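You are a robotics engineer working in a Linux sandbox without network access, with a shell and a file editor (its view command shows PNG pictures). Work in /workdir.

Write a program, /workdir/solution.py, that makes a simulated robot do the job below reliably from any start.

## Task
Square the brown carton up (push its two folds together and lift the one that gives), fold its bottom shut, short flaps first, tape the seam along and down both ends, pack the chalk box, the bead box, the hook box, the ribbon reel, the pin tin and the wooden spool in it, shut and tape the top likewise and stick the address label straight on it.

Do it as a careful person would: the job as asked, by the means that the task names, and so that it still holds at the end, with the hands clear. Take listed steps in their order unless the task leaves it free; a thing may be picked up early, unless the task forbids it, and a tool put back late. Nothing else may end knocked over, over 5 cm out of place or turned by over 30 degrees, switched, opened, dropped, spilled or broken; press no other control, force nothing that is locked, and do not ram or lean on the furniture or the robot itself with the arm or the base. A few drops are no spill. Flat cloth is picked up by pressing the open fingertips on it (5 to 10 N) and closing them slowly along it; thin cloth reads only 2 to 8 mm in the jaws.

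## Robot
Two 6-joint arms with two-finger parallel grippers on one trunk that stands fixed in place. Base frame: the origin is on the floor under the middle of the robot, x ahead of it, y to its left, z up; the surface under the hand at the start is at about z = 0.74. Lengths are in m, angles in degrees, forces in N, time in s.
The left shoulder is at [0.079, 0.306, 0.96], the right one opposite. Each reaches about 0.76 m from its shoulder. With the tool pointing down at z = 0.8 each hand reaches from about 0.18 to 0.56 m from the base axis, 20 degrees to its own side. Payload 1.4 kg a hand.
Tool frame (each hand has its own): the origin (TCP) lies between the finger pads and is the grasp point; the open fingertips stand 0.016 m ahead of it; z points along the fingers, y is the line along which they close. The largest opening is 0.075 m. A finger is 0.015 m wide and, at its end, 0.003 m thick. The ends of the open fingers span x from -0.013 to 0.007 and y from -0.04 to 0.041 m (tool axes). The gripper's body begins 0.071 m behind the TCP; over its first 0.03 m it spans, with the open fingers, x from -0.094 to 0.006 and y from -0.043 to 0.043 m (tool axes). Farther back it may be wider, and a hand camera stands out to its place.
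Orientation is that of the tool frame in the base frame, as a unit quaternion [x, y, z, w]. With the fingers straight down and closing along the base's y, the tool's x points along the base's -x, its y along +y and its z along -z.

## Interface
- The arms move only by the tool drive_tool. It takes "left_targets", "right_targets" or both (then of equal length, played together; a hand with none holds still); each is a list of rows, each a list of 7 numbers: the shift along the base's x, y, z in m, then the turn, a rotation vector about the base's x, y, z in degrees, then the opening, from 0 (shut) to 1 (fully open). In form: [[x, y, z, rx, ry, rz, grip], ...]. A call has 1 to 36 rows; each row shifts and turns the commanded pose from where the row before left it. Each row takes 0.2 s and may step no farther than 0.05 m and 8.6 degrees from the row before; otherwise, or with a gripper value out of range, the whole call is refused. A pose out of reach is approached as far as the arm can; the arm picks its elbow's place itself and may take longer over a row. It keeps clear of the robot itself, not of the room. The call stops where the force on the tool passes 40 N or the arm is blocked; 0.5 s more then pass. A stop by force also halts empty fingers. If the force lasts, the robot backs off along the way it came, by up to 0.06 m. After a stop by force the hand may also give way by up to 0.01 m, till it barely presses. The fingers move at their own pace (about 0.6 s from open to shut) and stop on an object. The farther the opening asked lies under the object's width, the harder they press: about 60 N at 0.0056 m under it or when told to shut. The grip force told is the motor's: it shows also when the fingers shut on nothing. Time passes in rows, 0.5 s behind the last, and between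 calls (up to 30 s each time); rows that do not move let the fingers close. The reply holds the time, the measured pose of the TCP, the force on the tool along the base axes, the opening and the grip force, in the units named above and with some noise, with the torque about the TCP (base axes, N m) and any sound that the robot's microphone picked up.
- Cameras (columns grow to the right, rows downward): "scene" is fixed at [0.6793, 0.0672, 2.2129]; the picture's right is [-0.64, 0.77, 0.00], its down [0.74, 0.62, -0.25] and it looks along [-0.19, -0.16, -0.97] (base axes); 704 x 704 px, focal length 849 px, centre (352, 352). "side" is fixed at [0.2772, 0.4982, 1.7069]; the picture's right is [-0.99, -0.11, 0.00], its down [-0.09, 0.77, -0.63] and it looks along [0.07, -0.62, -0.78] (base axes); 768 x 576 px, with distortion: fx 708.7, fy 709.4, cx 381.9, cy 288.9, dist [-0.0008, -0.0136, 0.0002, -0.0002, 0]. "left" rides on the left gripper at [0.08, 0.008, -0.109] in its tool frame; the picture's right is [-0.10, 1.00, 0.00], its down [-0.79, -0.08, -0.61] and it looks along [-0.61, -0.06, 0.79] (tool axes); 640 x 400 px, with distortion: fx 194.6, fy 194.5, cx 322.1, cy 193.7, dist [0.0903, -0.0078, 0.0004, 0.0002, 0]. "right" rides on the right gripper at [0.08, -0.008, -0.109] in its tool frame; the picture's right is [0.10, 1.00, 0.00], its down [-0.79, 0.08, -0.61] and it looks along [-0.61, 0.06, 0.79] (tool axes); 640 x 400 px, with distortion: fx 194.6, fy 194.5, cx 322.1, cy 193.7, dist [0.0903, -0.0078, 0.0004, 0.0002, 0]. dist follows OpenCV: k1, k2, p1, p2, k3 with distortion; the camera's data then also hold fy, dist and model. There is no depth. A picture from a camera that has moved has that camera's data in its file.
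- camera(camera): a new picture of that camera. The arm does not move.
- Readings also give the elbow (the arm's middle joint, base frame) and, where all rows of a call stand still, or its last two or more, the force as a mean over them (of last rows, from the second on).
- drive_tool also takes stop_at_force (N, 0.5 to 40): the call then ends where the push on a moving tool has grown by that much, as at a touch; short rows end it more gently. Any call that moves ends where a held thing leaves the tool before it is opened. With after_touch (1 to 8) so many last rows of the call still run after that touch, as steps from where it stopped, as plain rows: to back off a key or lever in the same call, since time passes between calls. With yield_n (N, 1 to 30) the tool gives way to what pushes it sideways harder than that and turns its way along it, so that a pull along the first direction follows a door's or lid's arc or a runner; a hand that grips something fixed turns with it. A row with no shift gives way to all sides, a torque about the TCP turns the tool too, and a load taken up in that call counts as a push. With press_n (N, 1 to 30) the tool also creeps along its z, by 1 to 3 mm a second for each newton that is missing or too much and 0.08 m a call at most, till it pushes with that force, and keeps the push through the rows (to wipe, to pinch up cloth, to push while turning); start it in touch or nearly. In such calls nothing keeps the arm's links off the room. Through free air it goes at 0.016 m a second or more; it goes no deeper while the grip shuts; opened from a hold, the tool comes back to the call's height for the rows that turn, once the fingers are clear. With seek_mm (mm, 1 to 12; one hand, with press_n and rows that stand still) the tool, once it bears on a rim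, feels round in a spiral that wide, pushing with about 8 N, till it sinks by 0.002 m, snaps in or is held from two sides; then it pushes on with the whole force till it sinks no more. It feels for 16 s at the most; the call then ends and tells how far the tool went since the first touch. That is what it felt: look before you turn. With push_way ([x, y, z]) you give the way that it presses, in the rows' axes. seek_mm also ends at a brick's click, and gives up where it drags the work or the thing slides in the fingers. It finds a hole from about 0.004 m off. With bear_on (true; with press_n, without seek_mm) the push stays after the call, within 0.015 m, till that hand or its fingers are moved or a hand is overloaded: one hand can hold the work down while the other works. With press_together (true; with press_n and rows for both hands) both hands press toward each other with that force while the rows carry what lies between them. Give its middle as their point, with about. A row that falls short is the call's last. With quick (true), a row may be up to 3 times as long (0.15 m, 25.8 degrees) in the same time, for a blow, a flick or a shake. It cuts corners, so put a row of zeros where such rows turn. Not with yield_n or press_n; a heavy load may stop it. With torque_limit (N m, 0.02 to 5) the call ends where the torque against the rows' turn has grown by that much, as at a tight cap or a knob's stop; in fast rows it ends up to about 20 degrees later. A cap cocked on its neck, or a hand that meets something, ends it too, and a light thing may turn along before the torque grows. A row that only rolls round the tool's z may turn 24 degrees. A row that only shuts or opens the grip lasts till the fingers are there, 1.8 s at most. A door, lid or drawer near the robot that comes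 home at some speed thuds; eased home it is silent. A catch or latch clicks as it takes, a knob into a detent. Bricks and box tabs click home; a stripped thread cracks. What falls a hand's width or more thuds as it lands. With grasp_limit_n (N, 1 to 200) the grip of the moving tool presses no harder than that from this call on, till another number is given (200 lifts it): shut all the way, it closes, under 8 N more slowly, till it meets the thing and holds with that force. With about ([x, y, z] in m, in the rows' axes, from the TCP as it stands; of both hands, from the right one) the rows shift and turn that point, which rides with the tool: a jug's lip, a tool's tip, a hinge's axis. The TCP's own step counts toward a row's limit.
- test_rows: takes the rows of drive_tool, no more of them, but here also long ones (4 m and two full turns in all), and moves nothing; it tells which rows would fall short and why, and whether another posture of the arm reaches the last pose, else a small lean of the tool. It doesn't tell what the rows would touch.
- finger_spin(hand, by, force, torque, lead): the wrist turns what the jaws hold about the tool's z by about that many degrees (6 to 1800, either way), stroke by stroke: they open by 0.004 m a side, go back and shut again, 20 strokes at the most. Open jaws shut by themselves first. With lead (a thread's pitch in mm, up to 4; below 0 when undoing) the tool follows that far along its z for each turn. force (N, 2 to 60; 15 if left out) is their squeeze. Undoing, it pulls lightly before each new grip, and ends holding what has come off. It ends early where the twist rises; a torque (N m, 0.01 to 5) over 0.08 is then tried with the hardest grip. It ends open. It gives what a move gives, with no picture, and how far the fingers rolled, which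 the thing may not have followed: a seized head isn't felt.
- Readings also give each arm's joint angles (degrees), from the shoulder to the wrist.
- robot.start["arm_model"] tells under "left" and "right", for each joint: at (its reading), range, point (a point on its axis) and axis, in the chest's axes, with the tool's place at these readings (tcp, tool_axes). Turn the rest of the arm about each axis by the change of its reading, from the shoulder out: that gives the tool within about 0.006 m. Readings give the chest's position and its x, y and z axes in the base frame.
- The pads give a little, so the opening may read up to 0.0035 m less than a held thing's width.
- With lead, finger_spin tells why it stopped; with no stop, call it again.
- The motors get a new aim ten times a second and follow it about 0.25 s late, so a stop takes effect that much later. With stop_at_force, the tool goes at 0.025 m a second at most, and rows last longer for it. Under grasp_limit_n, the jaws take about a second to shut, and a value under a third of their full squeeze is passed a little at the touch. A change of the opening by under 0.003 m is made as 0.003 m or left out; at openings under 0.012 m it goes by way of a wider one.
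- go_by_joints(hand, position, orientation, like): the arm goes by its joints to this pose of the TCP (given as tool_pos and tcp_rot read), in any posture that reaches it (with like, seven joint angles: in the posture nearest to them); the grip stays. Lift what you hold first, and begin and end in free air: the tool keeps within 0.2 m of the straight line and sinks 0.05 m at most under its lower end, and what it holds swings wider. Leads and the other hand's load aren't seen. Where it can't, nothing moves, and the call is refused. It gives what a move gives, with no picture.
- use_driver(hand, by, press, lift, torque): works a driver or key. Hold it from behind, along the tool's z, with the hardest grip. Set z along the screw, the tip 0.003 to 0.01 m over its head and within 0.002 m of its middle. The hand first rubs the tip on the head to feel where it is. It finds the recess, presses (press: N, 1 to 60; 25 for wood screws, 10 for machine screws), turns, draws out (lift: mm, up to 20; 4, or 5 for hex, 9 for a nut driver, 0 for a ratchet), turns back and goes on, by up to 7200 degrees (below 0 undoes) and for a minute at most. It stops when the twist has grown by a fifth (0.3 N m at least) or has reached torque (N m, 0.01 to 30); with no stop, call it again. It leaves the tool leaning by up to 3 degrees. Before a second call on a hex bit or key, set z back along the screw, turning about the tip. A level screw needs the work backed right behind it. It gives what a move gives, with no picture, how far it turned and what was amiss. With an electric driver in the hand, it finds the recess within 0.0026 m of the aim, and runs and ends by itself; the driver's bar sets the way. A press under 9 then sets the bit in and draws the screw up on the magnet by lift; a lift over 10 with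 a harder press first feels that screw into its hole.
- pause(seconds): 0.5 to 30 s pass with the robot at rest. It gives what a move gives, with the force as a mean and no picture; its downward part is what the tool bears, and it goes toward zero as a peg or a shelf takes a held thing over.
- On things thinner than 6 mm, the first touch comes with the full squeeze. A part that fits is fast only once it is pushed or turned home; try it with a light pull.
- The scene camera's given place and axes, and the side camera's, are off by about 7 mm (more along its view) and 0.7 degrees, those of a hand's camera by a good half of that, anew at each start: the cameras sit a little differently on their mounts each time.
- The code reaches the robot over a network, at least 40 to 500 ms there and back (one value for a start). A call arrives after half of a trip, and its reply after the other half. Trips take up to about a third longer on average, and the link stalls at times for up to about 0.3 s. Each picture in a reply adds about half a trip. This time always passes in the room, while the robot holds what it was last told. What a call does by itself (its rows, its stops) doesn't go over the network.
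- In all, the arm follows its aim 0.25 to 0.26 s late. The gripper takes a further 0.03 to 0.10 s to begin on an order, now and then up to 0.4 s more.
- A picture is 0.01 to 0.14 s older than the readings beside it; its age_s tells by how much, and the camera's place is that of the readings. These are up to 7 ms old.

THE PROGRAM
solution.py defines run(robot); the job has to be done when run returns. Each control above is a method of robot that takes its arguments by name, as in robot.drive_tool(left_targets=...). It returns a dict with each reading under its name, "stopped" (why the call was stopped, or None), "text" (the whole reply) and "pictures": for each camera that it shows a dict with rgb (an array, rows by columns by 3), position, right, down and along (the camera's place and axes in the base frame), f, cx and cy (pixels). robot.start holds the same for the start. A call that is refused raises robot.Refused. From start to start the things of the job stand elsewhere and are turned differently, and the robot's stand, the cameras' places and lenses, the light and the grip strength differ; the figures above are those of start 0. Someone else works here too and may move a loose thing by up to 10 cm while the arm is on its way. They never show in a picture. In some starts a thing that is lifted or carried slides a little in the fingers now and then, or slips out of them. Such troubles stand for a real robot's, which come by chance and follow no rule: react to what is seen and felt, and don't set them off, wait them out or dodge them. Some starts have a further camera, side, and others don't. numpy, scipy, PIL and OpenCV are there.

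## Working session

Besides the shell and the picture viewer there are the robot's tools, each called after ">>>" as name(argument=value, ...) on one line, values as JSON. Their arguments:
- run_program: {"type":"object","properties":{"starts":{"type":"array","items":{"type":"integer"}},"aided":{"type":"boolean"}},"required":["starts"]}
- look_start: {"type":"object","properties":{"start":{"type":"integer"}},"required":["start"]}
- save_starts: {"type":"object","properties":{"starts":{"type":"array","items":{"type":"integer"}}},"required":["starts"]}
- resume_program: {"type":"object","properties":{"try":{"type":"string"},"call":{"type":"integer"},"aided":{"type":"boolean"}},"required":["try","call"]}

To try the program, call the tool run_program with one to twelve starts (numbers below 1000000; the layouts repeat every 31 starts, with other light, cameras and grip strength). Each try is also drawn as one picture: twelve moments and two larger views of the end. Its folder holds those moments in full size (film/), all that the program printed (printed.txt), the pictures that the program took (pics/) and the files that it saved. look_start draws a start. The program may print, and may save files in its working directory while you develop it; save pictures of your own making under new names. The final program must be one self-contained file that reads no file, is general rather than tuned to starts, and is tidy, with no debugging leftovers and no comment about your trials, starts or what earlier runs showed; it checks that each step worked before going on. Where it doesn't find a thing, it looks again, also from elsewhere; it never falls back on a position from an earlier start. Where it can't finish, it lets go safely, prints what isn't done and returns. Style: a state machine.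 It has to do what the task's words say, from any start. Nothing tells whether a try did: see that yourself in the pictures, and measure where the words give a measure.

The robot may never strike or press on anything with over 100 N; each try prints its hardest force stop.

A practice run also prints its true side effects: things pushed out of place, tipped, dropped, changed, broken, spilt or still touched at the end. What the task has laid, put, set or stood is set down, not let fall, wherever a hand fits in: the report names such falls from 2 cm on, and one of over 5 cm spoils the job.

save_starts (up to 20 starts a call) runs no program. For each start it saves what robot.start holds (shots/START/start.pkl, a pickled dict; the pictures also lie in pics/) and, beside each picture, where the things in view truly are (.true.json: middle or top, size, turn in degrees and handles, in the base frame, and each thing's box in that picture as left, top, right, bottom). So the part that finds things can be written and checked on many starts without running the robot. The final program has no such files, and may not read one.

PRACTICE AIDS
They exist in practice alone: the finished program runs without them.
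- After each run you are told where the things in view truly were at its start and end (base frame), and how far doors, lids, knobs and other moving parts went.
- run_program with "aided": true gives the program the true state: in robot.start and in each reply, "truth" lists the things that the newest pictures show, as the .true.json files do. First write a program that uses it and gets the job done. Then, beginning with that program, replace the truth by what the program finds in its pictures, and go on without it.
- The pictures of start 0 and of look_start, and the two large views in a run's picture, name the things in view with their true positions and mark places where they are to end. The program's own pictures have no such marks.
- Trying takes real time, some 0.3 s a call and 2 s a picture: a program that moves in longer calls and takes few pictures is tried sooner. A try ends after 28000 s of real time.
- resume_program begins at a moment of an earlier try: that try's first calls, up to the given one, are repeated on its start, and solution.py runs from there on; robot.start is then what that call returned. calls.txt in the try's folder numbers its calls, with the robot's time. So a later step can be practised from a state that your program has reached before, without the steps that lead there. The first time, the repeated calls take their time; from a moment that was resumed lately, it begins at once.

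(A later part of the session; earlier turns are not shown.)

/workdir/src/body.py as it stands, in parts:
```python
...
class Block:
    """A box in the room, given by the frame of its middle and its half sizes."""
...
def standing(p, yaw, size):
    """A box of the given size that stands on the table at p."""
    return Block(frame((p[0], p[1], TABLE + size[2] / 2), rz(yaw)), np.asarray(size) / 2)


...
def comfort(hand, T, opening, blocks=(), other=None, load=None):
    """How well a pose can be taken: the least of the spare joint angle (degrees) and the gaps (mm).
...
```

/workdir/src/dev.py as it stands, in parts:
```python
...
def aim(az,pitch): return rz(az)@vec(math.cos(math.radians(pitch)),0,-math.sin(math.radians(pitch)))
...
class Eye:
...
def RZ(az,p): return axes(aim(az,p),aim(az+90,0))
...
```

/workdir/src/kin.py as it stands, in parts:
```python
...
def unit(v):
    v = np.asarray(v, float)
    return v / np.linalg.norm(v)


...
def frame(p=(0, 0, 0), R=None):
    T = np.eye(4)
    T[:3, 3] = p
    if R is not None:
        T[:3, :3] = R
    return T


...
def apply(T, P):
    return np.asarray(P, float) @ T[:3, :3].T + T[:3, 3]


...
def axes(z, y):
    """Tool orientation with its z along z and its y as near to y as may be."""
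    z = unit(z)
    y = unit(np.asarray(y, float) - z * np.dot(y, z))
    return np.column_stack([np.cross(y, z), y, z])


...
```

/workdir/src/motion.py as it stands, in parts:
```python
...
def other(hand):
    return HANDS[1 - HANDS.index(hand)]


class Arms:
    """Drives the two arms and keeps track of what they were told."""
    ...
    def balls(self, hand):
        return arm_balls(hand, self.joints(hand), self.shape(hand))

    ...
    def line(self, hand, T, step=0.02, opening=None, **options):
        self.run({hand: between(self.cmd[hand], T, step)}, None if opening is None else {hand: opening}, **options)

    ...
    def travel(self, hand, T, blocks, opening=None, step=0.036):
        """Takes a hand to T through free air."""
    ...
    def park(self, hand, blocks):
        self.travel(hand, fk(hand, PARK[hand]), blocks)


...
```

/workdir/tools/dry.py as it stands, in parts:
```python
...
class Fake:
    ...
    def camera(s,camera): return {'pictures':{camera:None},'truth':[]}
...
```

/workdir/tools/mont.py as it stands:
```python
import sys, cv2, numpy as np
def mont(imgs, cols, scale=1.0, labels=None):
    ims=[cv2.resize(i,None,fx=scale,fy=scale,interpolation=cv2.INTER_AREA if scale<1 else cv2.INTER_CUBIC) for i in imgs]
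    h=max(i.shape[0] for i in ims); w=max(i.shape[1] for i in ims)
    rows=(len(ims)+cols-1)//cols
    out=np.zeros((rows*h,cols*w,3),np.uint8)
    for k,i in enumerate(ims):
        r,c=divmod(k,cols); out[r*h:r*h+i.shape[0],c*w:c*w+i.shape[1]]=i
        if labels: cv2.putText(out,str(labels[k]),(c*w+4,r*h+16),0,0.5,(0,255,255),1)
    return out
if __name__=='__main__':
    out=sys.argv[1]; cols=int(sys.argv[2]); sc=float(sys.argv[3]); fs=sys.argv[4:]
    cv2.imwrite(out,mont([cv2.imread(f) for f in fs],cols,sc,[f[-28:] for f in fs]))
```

View /workdir/v/a.png

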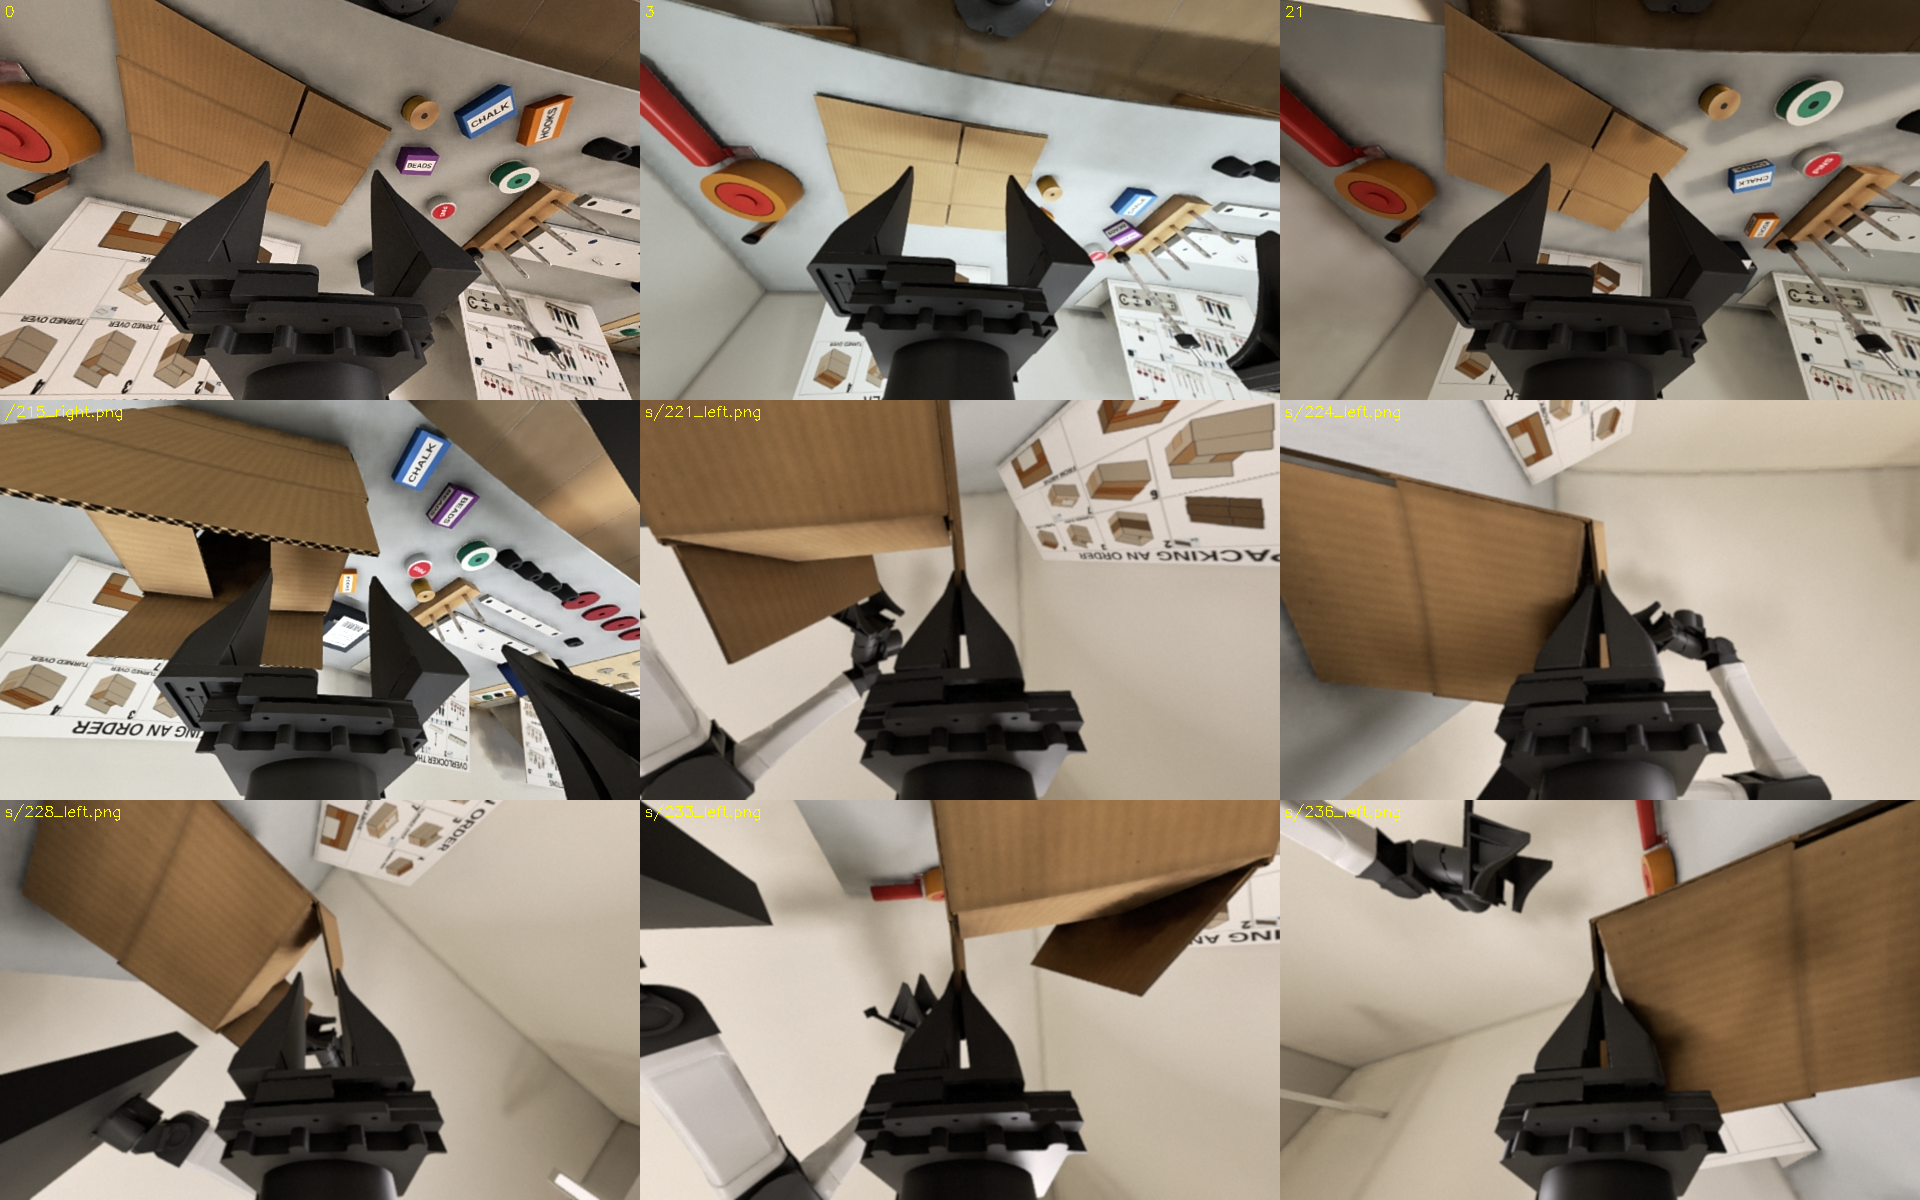

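```bash
cd /workdir
cat > solution.py <<'E'
import sys; sys.path.insert(0,'/workdir/src')
from dev import *
import pickle
def cam_of(h,T):
    s=SIDE[h]; return T@frame((0.08,0.008*s,-0.109),np.column_stack([unit((-0.1*s,1,0)),unit((-0.79,-0.08*s,-0.61)),unit((-0.61,-0.06*s,0.79))]))
def run(robot):
    a=Arms(robot); eye=Eye(robot); out=[]
    low=[standing((0.5,0),0,(1,1.6,0.085)),standing((0.9,-0.2),0,(0.4,1.0,0.3)),standing((0.62,0.33),0,(0.3,0.4,0.2)),Block(frame((0.4,-1.02,1)),(2,0.5,1))]
    def shot(c):
        r=robot.camera(camera=c); out.append(r); eye.t.update({t['name']:t for t in r['truth']})
    for h in HANDS: a.park(h,low[:1])
    shot('scene'); shot('right'); shot('left')
    t=eye.t.get('brown carton')
    if t: c=vec(*t['centre'])
    else: t=eye.t['brown carton inside']; c=vec(*t['top'])+0.044*rz(t['yaw'])@vec(0,1,0); c[2]=0.742
    C=apply(frame(c,rz(t['yaw'])),[(x,y,0) for x in (-0.11,0.075,0.26) for y in (-0.125,0,0.125)])
    rng=np.random.default_rng(0)
    for h in ('right','left'):
        P=[]
        for i in range(200000):
            T=frame(rng.uniform((0.3,-0.35,0.88),(0.58,0.15,1.05)),RZ(rng.uniform(-100,100),rng.uniform(5,88))@rz(rng.uniform(-110,110)))
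            d=apply(inv(cam_of(h,T)),C)
            if d[:,2].min()<0.05: continue
            u,v=195*d[:,0]/d[:,2],195*d[:,1]/d[:,2]
            ok=(abs(u)<270)&(abs(v)<170)&((v<-25)|(abs(u)>30+(v+25)))
            if ok.sum()<8 or comfort(h,T,0,low,a.balls(other(h)))<15: continue
            P.append(T)
            if len(P)==60: break
        Q=np.array([ik(h,T) for T in P]); pick=[0]
        while len(pick)<min(13,len(P)): pick.append(int(np.argmax(np.linalg.norm(Q[:,None]-Q[pick][None],axis=2).min(axis=1))))
        for k,i in enumerate(pick):
            try: a.travel(h,P[i],low,0.0 if k%4 else 0.075)
            except Trouble as e: print(e); continue
            shot(h)
            if k in (2,5):
                for s in (1,-1):
                    a.line(h,fk(h,Q[i]+s*vec(1.5,1.5,1.5,5,5,5))); a.line(h,P[i]); shot(h)
        a.park(h,low[:1])
    pickle.dump(out,open('cal.pkl','wb')); print(len(out),a.last['time_s'])
E
```

```text
(no output)
```

>>> run_program(starts=[16,3,21,8], aided=true)

```text
start 16: the program ran to its end; ended at 152 s after 84 calls; force stops 0; side effects: none; picture: runs/072_start16/film.png
truly, at the start (base frame, m): brown carton middle [0.431, -0.122, 0.742], turned -86.0 degrees; chalk box middle [0.266, 0.022, 0.752], turned -166.0 degrees; brown carton inside top [0.387, -0.125, 0.818], turned -86.0 degrees; bead box middle [0.279, 0.111, 0.757], turned 15.0 degrees; hook box middle [0.496, 0.079, 0.75], turned 34.0 degrees; ribbon reel middle [0.31, 0.235, 0.754], turned 18.0 degrees; pin tin middle [0.382, 0.17, 0.753], turned -86.0 degrees; wooden spool middle [0.418, 0.228, 0.76], turned -174.0 degrees; address label middle [0.594, 0.14, 0.815], turned -86.0 degrees; brown carton left bottom flap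 middle [0.344, -0.093, 0.748], turned to 0.0 degrees (shut 90.0, open 0.0); brown carton front bottom flap middle [0.343, -0.128, 0.742], turned to 0.0 degrees (shut 90.0, open 0.0); spool rod middle [0.377, 0.305, 0.794], turned -86.0 degrees; brown carton left wall middle [0.429, -0.087, 0.748], turned to 2.0 degrees (shut 90.0, open 0.0); brown carton back bottom flap middle [0.353, -0.278, 0.751], turned to 0.0 degrees (shut 90.0, open 0.0); cone holder middle [0.284, 0.294, 0.757], turned -86.0 degrees; spool rod middle [0.418, 0.308, 0.794], turned -86.0 degrees
truly, at the end (base frame, m): brown carton middle [0.431, -0.122, 0.742], turned -86.0 degrees; chalk box middle [0.266, 0.022, 0.752], turned -166.0 degrees; brown carton inside top [0.387, -0.125, 0.818], turned -86.0 degrees; bead box middle [0.279, 0.111, 0.757], turned 15.0 degrees; hook box middle [0.496, 0.079, 0.75], turned 34.0 degrees; ribbon reel middle [0.31, 0.235, 0.754], turned 18.0 degrees; pin tin middle [0.382, 0.17, 0.753], turned -86.0 degrees; wooden spool middle [0.418, 0.228, 0.76], turned -174.0 degrees; address label middle [0.594, 0.14, 0.815], turned -86.0 degrees; spool rod middle [0.377, 0.305, 0.794], turned -86.0 degrees; cone holder middle [0.276, 0.413, 0.757], turned -86.0 degrees; spool rod middle [0.418, 0.308, 0.794], turned -86.0 degrees; cone holder middle [0.28, 0.354, 0.757], turned -86.0 degrees; cone holder middle [0.272, 0.473, 0.757], turned -86.0 degrees; spool rod middle [0.46, 0.311, 0.794], turned -86.0 degrees; cone holder middle [0.284, 0.294, 0.757], turned -86.0 degrees
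truly, parts that move: brown carton left bottom flap turns from 90 (shut) to 0 (open) degrees: 0 at the start, 0 to 0 on the way, 0 at the end; brown carton front bottom flap turns from 90 (shut) to 0 (open) degrees: 0 at the start, 0 to 0 on the way, 0 at the end; brown carton left wall turns from 90 (shut) to 0 (open) degrees: 2 at the start, 2 to 2 on the way, 2 at the end; brown carton back bottom flap turns from 90 (shut) to 0 (open) degrees: 0 at the start, 0 to 0 on the way, 0 at the end; brown carton back wall turns from 90 (shut) to 0 (open) degrees: 178 at the start, 178 to 178 on the way, 178 at the end; brown carton left top flap turns from 90 (shut) to 0 (open) degrees: 0 at the start, 0 to 0 on the way, 0 at the end; brown carton back top flap turns from 90 (shut) to 0 (open) degrees: 0 at the start, 0 to 0 on the way, 0 at the end; brown carton front top flap turns from 90 (shut) to 0 (open) degrees: 0 at the start, 0 to 0 on the way, 0 at the end
37 152.4

start 3: the program ran to its end; ended at 145 s after 85 calls; force stops 0; side effects: none; picture: runs/072_start3/film.png
truly, at the start (base frame, m): brown carton middle [0.465, -0.066, 0.742], turned -91.0 degrees; chalk box middle [0.454, 0.266, 0.752], turned 180.0 degrees; brown carton inside top [0.421, -0.065, 0.818], turned -91.0 degrees; bead box middle [0.54, 0.298, 0.757], turned -25.0 degrees; hook box middle [0.535, 0.102, 0.75], turned -29.0 degrees; ribbon reel middle [0.614, 0.076, 0.754], turned -4.0 degrees; pin tin middle [0.624, 0.286, 0.753], turned 172.0 degrees; wooden spool middle [0.437, 0.081, 0.76], turned 152.0 degrees; address label middle [0.651, 0.18, 0.815], turned -91.0 degrees; brown carton front bottom flap middle [0.376, -0.064, 0.742], turned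 to 0.0 degrees (shut 90.0, open 0.0); brown carton left bottom flap middle [0.381, -0.029, 0.748], turned to 0.0 degrees (shut 90.0, open 0.0); brown carton back bottom flap middle [0.373, -0.214, 0.751], turned to 0.0 degrees (shut 90.0, open 0.0); spool rod middle [0.45, 0.365, 0.794], turned -91.0 degrees; cone holder middle [0.357, 0.362, 0.757], turned -91.0 degrees; brown carton left wall middle [0.466, -0.031, 0.748], turned to 2.0 degrees (shut 90.0, open 0.0); brown carton back wall middle [0.462, -0.216, 0.751], turned to 178.0 degrees (shut 90.0, open 0.0)
truly, at the end (base frame, m): brown carton middle [0.465, -0.066, 0.742], turned -91.0 degrees; chalk box middle [0.454, 0.266, 0.752], turned 180.0 degrees; brown carton inside top [0.421, -0.065, 0.818], turned -91.0 degrees; bead box middle [0.54, 0.298, 0.757], turned -25.0 degrees; hook box middle [0.535, 0.102, 0.75], turned -29.0 degrees; ribbon reel middle [0.614, 0.076, 0.754], turned -4.0 degrees; pin tin middle [0.624, 0.286, 0.753], turned 172.0 degrees; wooden spool middle [0.437, 0.081, 0.76], turned 152.0 degrees; address label middle [0.651, 0.18, 0.815], turned -91.0 degrees; spool rod middle [0.45, 0.365, 0.794], turned -91.0 degrees; cone holder middle [0.359, 0.422, 0.757], turned -91.0 degrees; cone holder middle [0.357, 0.362, 0.757], turned -91.0 degrees; cone holder middle [0.36, 0.482, 0.757], turned -91.0 degrees; spool rod middle [0.492, 0.364, 0.794], turned -91.0 degrees; cone holder middle [0.361, 0.542, 0.757], turned -91.0 degrees; spool rod middle [0.534, 0.363, 0.794], turned -91.0 degrees
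truly, parts that move: brown carton front bottom flap turns from 90 (shut) to 0 (open) degrees: 0 at the start, 0 to 0 on the way, 0 at the end; brown carton left bottom flap turns from 90 (shut) to 0 (open) degrees: 0 at the start, 0 to 0 on the way, 0 at the end; brown carton back bottom flap turns from 90 (shut) to 0 (open) degrees: 0 at the start, 0 to 0 on the way, 0 at the end; brown carton left wall turns from 90 (shut) to 0 (open) degrees: 2 at the start, 2 to 2 on the way, 2 at the end; brown carton back wall turns from 90 (shut) to 0 (open) degrees: 178 at the start, 178 to 178 on the way, 178 at the end; brown carton front top flap turns from 90 (shut) to 0 (open) degrees: 0 at the start, 0 to 0 on the way, 0 at the end; brown carton left top flap turns from 90 (shut) to 0 (open) degrees: 0 at the start, 0 to 0 on the way, 0 at the end; brown carton back top flap turns from 90 (shut) to 0 (open) degrees: 0 at the start, 0 to 0 on the way, 0 at the end
37 145.2

start 21: the program ran to its end; ended at 139 s after 85 calls; force stops 0; side effects: none; picture: runs/072_start21/film.png
truly, at the start (base frame, m): brown carton middle [0.502, -0.206, 0.742], turned -112.0 degrees; chalk box middle [0.463, 0.06, 0.752], turned -64.0 degrees; brown carton inside top [0.461, -0.189, 0.818], turned -112.0 degrees; bead box middle [0.631, -0.053, 0.757], turned -173.0 degrees; hook box middle [0.579, 0.151, 0.75], turned 12.0 degrees; ribbon reel middle [0.341, 0.057, 0.754], turned 161.0 degrees; pin tin middle [0.423, 0.137, 0.753], turned 176.0 degrees; wooden spool middle [0.347, -0.057, 0.76], turned 43.0 degrees; address label middle [0.681, 0.094, 0.815], turned -77.0 degrees; cone holder middle [0.349, 0.397, 0.757], turned -88.0 degrees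; brown carton front bottom flap middle [0.42, -0.173, 0.742], turned to 0.0 degrees (shut 90.0, open 0.0); felt pad middle [0.346, 0.473, 0.744], turned -88.0 degrees; brown carton left bottom flap middle [0.437, -0.142, 0.748], turned to 0.0 degrees (shut 90.0, open 0.0); brown carton back bottom flap middle [0.364, -0.312, 0.751], turned to 0.0 degrees (shut 90.0, open 0.0); cone holder middle [0.351, 0.337, 0.757], turned -88.0 degrees; felt pad middle [0.342, 0.556, 0.744], turned -88.0 degrees
truly, at the end (base frame, m): brown carton middle [0.502, -0.206, 0.742], turned -112.0 degrees; chalk box middle [0.463, 0.06, 0.752], turned -64.0 degrees; brown carton inside top [0.461, -0.189, 0.818], turned -112.0 degrees; bead box middle [0.631, -0.053, 0.757], turned -173.0 degrees; hook box middle [0.579, 0.151, 0.75], turned 12.0 degrees; ribbon reel middle [0.341, 0.057, 0.754], turned 161.0 degrees; pin tin middle [0.423, 0.137, 0.753], turned 176.0 degrees; wooden spool middle [0.347, -0.057, 0.76], turned 43.0 degrees; address label middle [0.681, 0.094, 0.815], turned -77.0 degrees; cone holder middle [0.349, 0.397, 0.757], turned -88.0 degrees; cone holder middle [0.351, 0.337, 0.757], turned -88.0 degrees; felt pad middle [0.346, 0.473, 0.744], turned -88.0 degrees; cone holder middle [0.354, 0.277, 0.757], turned -88.0 degrees; thread guide bar middle [0.435, 0.441, 0.746], turned -88.0 degrees; felt pad middle [0.342, 0.556, 0.744], turned -88.0 degrees; spool rod middle [0.449, 0.226, 0.794], turned -88.0 degrees
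truly, parts that move: brown carton front bottom flap turns from 90 (shut) to 0 (open) degrees: 0 at the start, 0 to 0 on the way, 0 at the end; brown carton left bottom flap turns from 90 (shut) to 0 (open) degrees: 0 at the start, 0 to 0 on the way, 0 at the end; brown carton back bottom flap turns from 90 (shut) to 0 (open) degrees: 0 at the start, 0 to 0 on the way, 0 at the end; brown carton left wall turns from 90 (shut) to 0 (open) degrees: 2 at the start, 2 to 2 on the way, 2 at the end; brown carton back wall turns from 90 (shut) to 0 (open) degrees: 178 at the start, 178 to 178 on the way, 178 at the end; brown carton front top flap turns from 90 (shut) to 0 (open) degrees: 0 at the start, 0 to 0 on the way, 0 at the end; brown carton left top flap turns from 90 (shut) to 0 (open) degrees: 0 at the start, 0 to 0 on the way, 0 at the end; brown carton right bottom flap turns from 90 (shut) to 0 (open) degrees: -0 at the start, -0 to -0 on the way, -0 at the end
37 138.8

start 8: the program ran to its end; ended at 142 s after 85 calls; force stops 0; side effects: none; picture: runs/072_start8/film.png
truly, at the start (base frame, m): brown carton middle [0.489, -0.214, 0.742], turned -65.0 degrees; chalk box middle [0.483, 0.019, 0.752], turned -70.0 degrees; brown carton inside top [0.449, -0.233, 0.818], turned -65.0 degrees; bead box middle [0.556, -0.01, 0.757], turned 76.0 degrees; hook box middle [0.615, 0.156, 0.75], turned 3.0 degrees; ribbon reel middle [0.399, 0.126, 0.754], turned -63.0 degrees; pin tin middle [0.61, 0.073, 0.753], turned 172.0 degrees; wooden spool middle [0.625, -0.013, 0.76], turned 92.0 degrees; address label middle [0.72, 0.041, 0.815], turned -102.0 degrees; brown carton left bottom flap middle [0.398, -0.219, 0.748], turned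 to 0.0 degrees (shut 90.0, open 0.0); brown carton front bottom flap middle [0.409, -0.252, 0.742], turned to 0.0 degrees (shut 90.0, open 0.0); brown carton left wall middle [0.474, -0.182, 0.748], turned to 2.0 degrees (shut 90.0, open 0.0); cone holder middle [0.424, 0.433, 0.757], turned -91.0 degrees; cone holder middle [0.423, 0.373, 0.757], turned -91.0 degrees; brown carton left top flap middle [0.551, -0.146, 0.748], turned to 0.0 degrees (shut 90.0, open 0.0); cone holder middle [0.421, 0.313, 0.757], turned -91.0 degrees
truly, at the end (base frame, m): brown carton middle [0.489, -0.214, 0.742], turned -65.0 degrees; chalk box middle [0.483, 0.019, 0.752], turned -70.0 degrees; brown carton inside top [0.449, -0.233, 0.818], turned -65.0 degrees; bead box middle [0.556, -0.01, 0.757], turned 76.0 degrees; hook box middle [0.615, 0.156, 0.75], turned 3.0 degrees; ribbon reel middle [0.399, 0.126, 0.754], turned -63.0 degrees; pin tin middle [0.61, 0.073, 0.753], turned 172.0 degrees; wooden spool middle [0.625, -0.013, 0.76], turned 92.0 degrees; address label middle [0.72, 0.041, 0.815], turned -102.0 degrees; cone holder middle [0.423, 0.373, 0.757], turned -91.0 degrees; cone holder middle [0.424, 0.433, 0.757], turned -91.0 degrees; cone holder middle [0.421, 0.313, 0.757], turned -91.0 degrees; felt pad middle [0.425, 0.509, 0.744], turned -91.0 degrees; cone holder middle [0.42, 0.253, 0.757], turned -91.0 degrees; spool rod middle [0.513, 0.256, 0.794], turned -91.0 degrees; thread guide bar middle [0.512, 0.471, 0.746], turned -91.0 degrees
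truly, parts that move: brown carton left bottom flap turns from 90 (shut) to 0 (open) degrees: 0 at the start, 0 to 0 on the way, 0 at the end; brown carton front bottom flap turns from 90 (shut) to 0 (open) degrees: 0 at the start, 0 to 0 on the way, 0 at the end; brown carton left wall turns from 90 (shut) to 0 (open) degrees: 2 at the start, 2 to 2 on the way, 2 at the end; brown carton left top flap turns from 90 (shut) to 0 (open) degrees: 0 at the start, 0 to 0 on the way, 0 at the end; brown carton back bottom flap turns from 90 (shut) to 0 (open) degrees: 0 at the start, 0 to 0 on the way, 0 at the end; brown carton front top flap turns from 90 (shut) to 0 (open) degrees: 0 at the start, 0 to 0 on the way, 0 at the end; brown carton back wall turns from 90 (shut) to 0 (open) degrees: 178 at the start, 178 to 178 on the way, 178 at the end; brown carton right bottom flap turns from 90 (shut) to 0 (open) degrees: -0 at the start, -0 to -0 on the way, -0 at the end
37 142.2
```

```bash
cd /workdir; ls -la runs/07[2-5]*/cal.pkl
```

```text
-rw-r--r-- 1 agent agent 29250419 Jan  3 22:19 runs/072_start16/cal.pkl
-rw-r--r-- 1 agent agent 29248898 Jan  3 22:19 runs/072_start21/cal.pkl
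-rw-r--r-- 1 agent agent 29253085 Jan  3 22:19 runs/072_start3/cal.pkl
-rw-r--r-- 1 agent agent 29250423 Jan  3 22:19 runs/072_start8/cal.pkl
```

```bash
cd /workdir
python3 - <<'E'
import pickle,sys,cv2,numpy as np,glob
sys.path.insert(0,'tools')
from mont import mont
ims=[];lab=[]
for s in (3,21):
    D=pickle.load(open(f'runs/072_start{s}/cal.pkl','rb'))
    for i in (0,1,5,24):
        (c,p),=D[i]['pictures'].items(); rgb=p['rgb']
        if c=='scene': rgb=rgb[150:550,32:672]
        L=np.log(cv2.GaussianBlur(rgb.astype(np.float32),(0,0),0.8)+6); w=L[...,0]-L[...,2]; g=L[...,1]-(L[...,0]+L[...,2])/2
        ims+= [rgb[...,::-1],cv2.applyColorMap(np.clip((w+0.2)*180,0,255).astype(np.uint8),cv2.COLORMAP_TURBO),cv2.applyColorMap(np.clip((g+0.25)*500,0,255).astype(np.uint8),cv2.COLORMAP_TURBO)]
cv2.imwrite('v/a.png',mont(ims,6,0.5))
E
```

```text
(no output)
```

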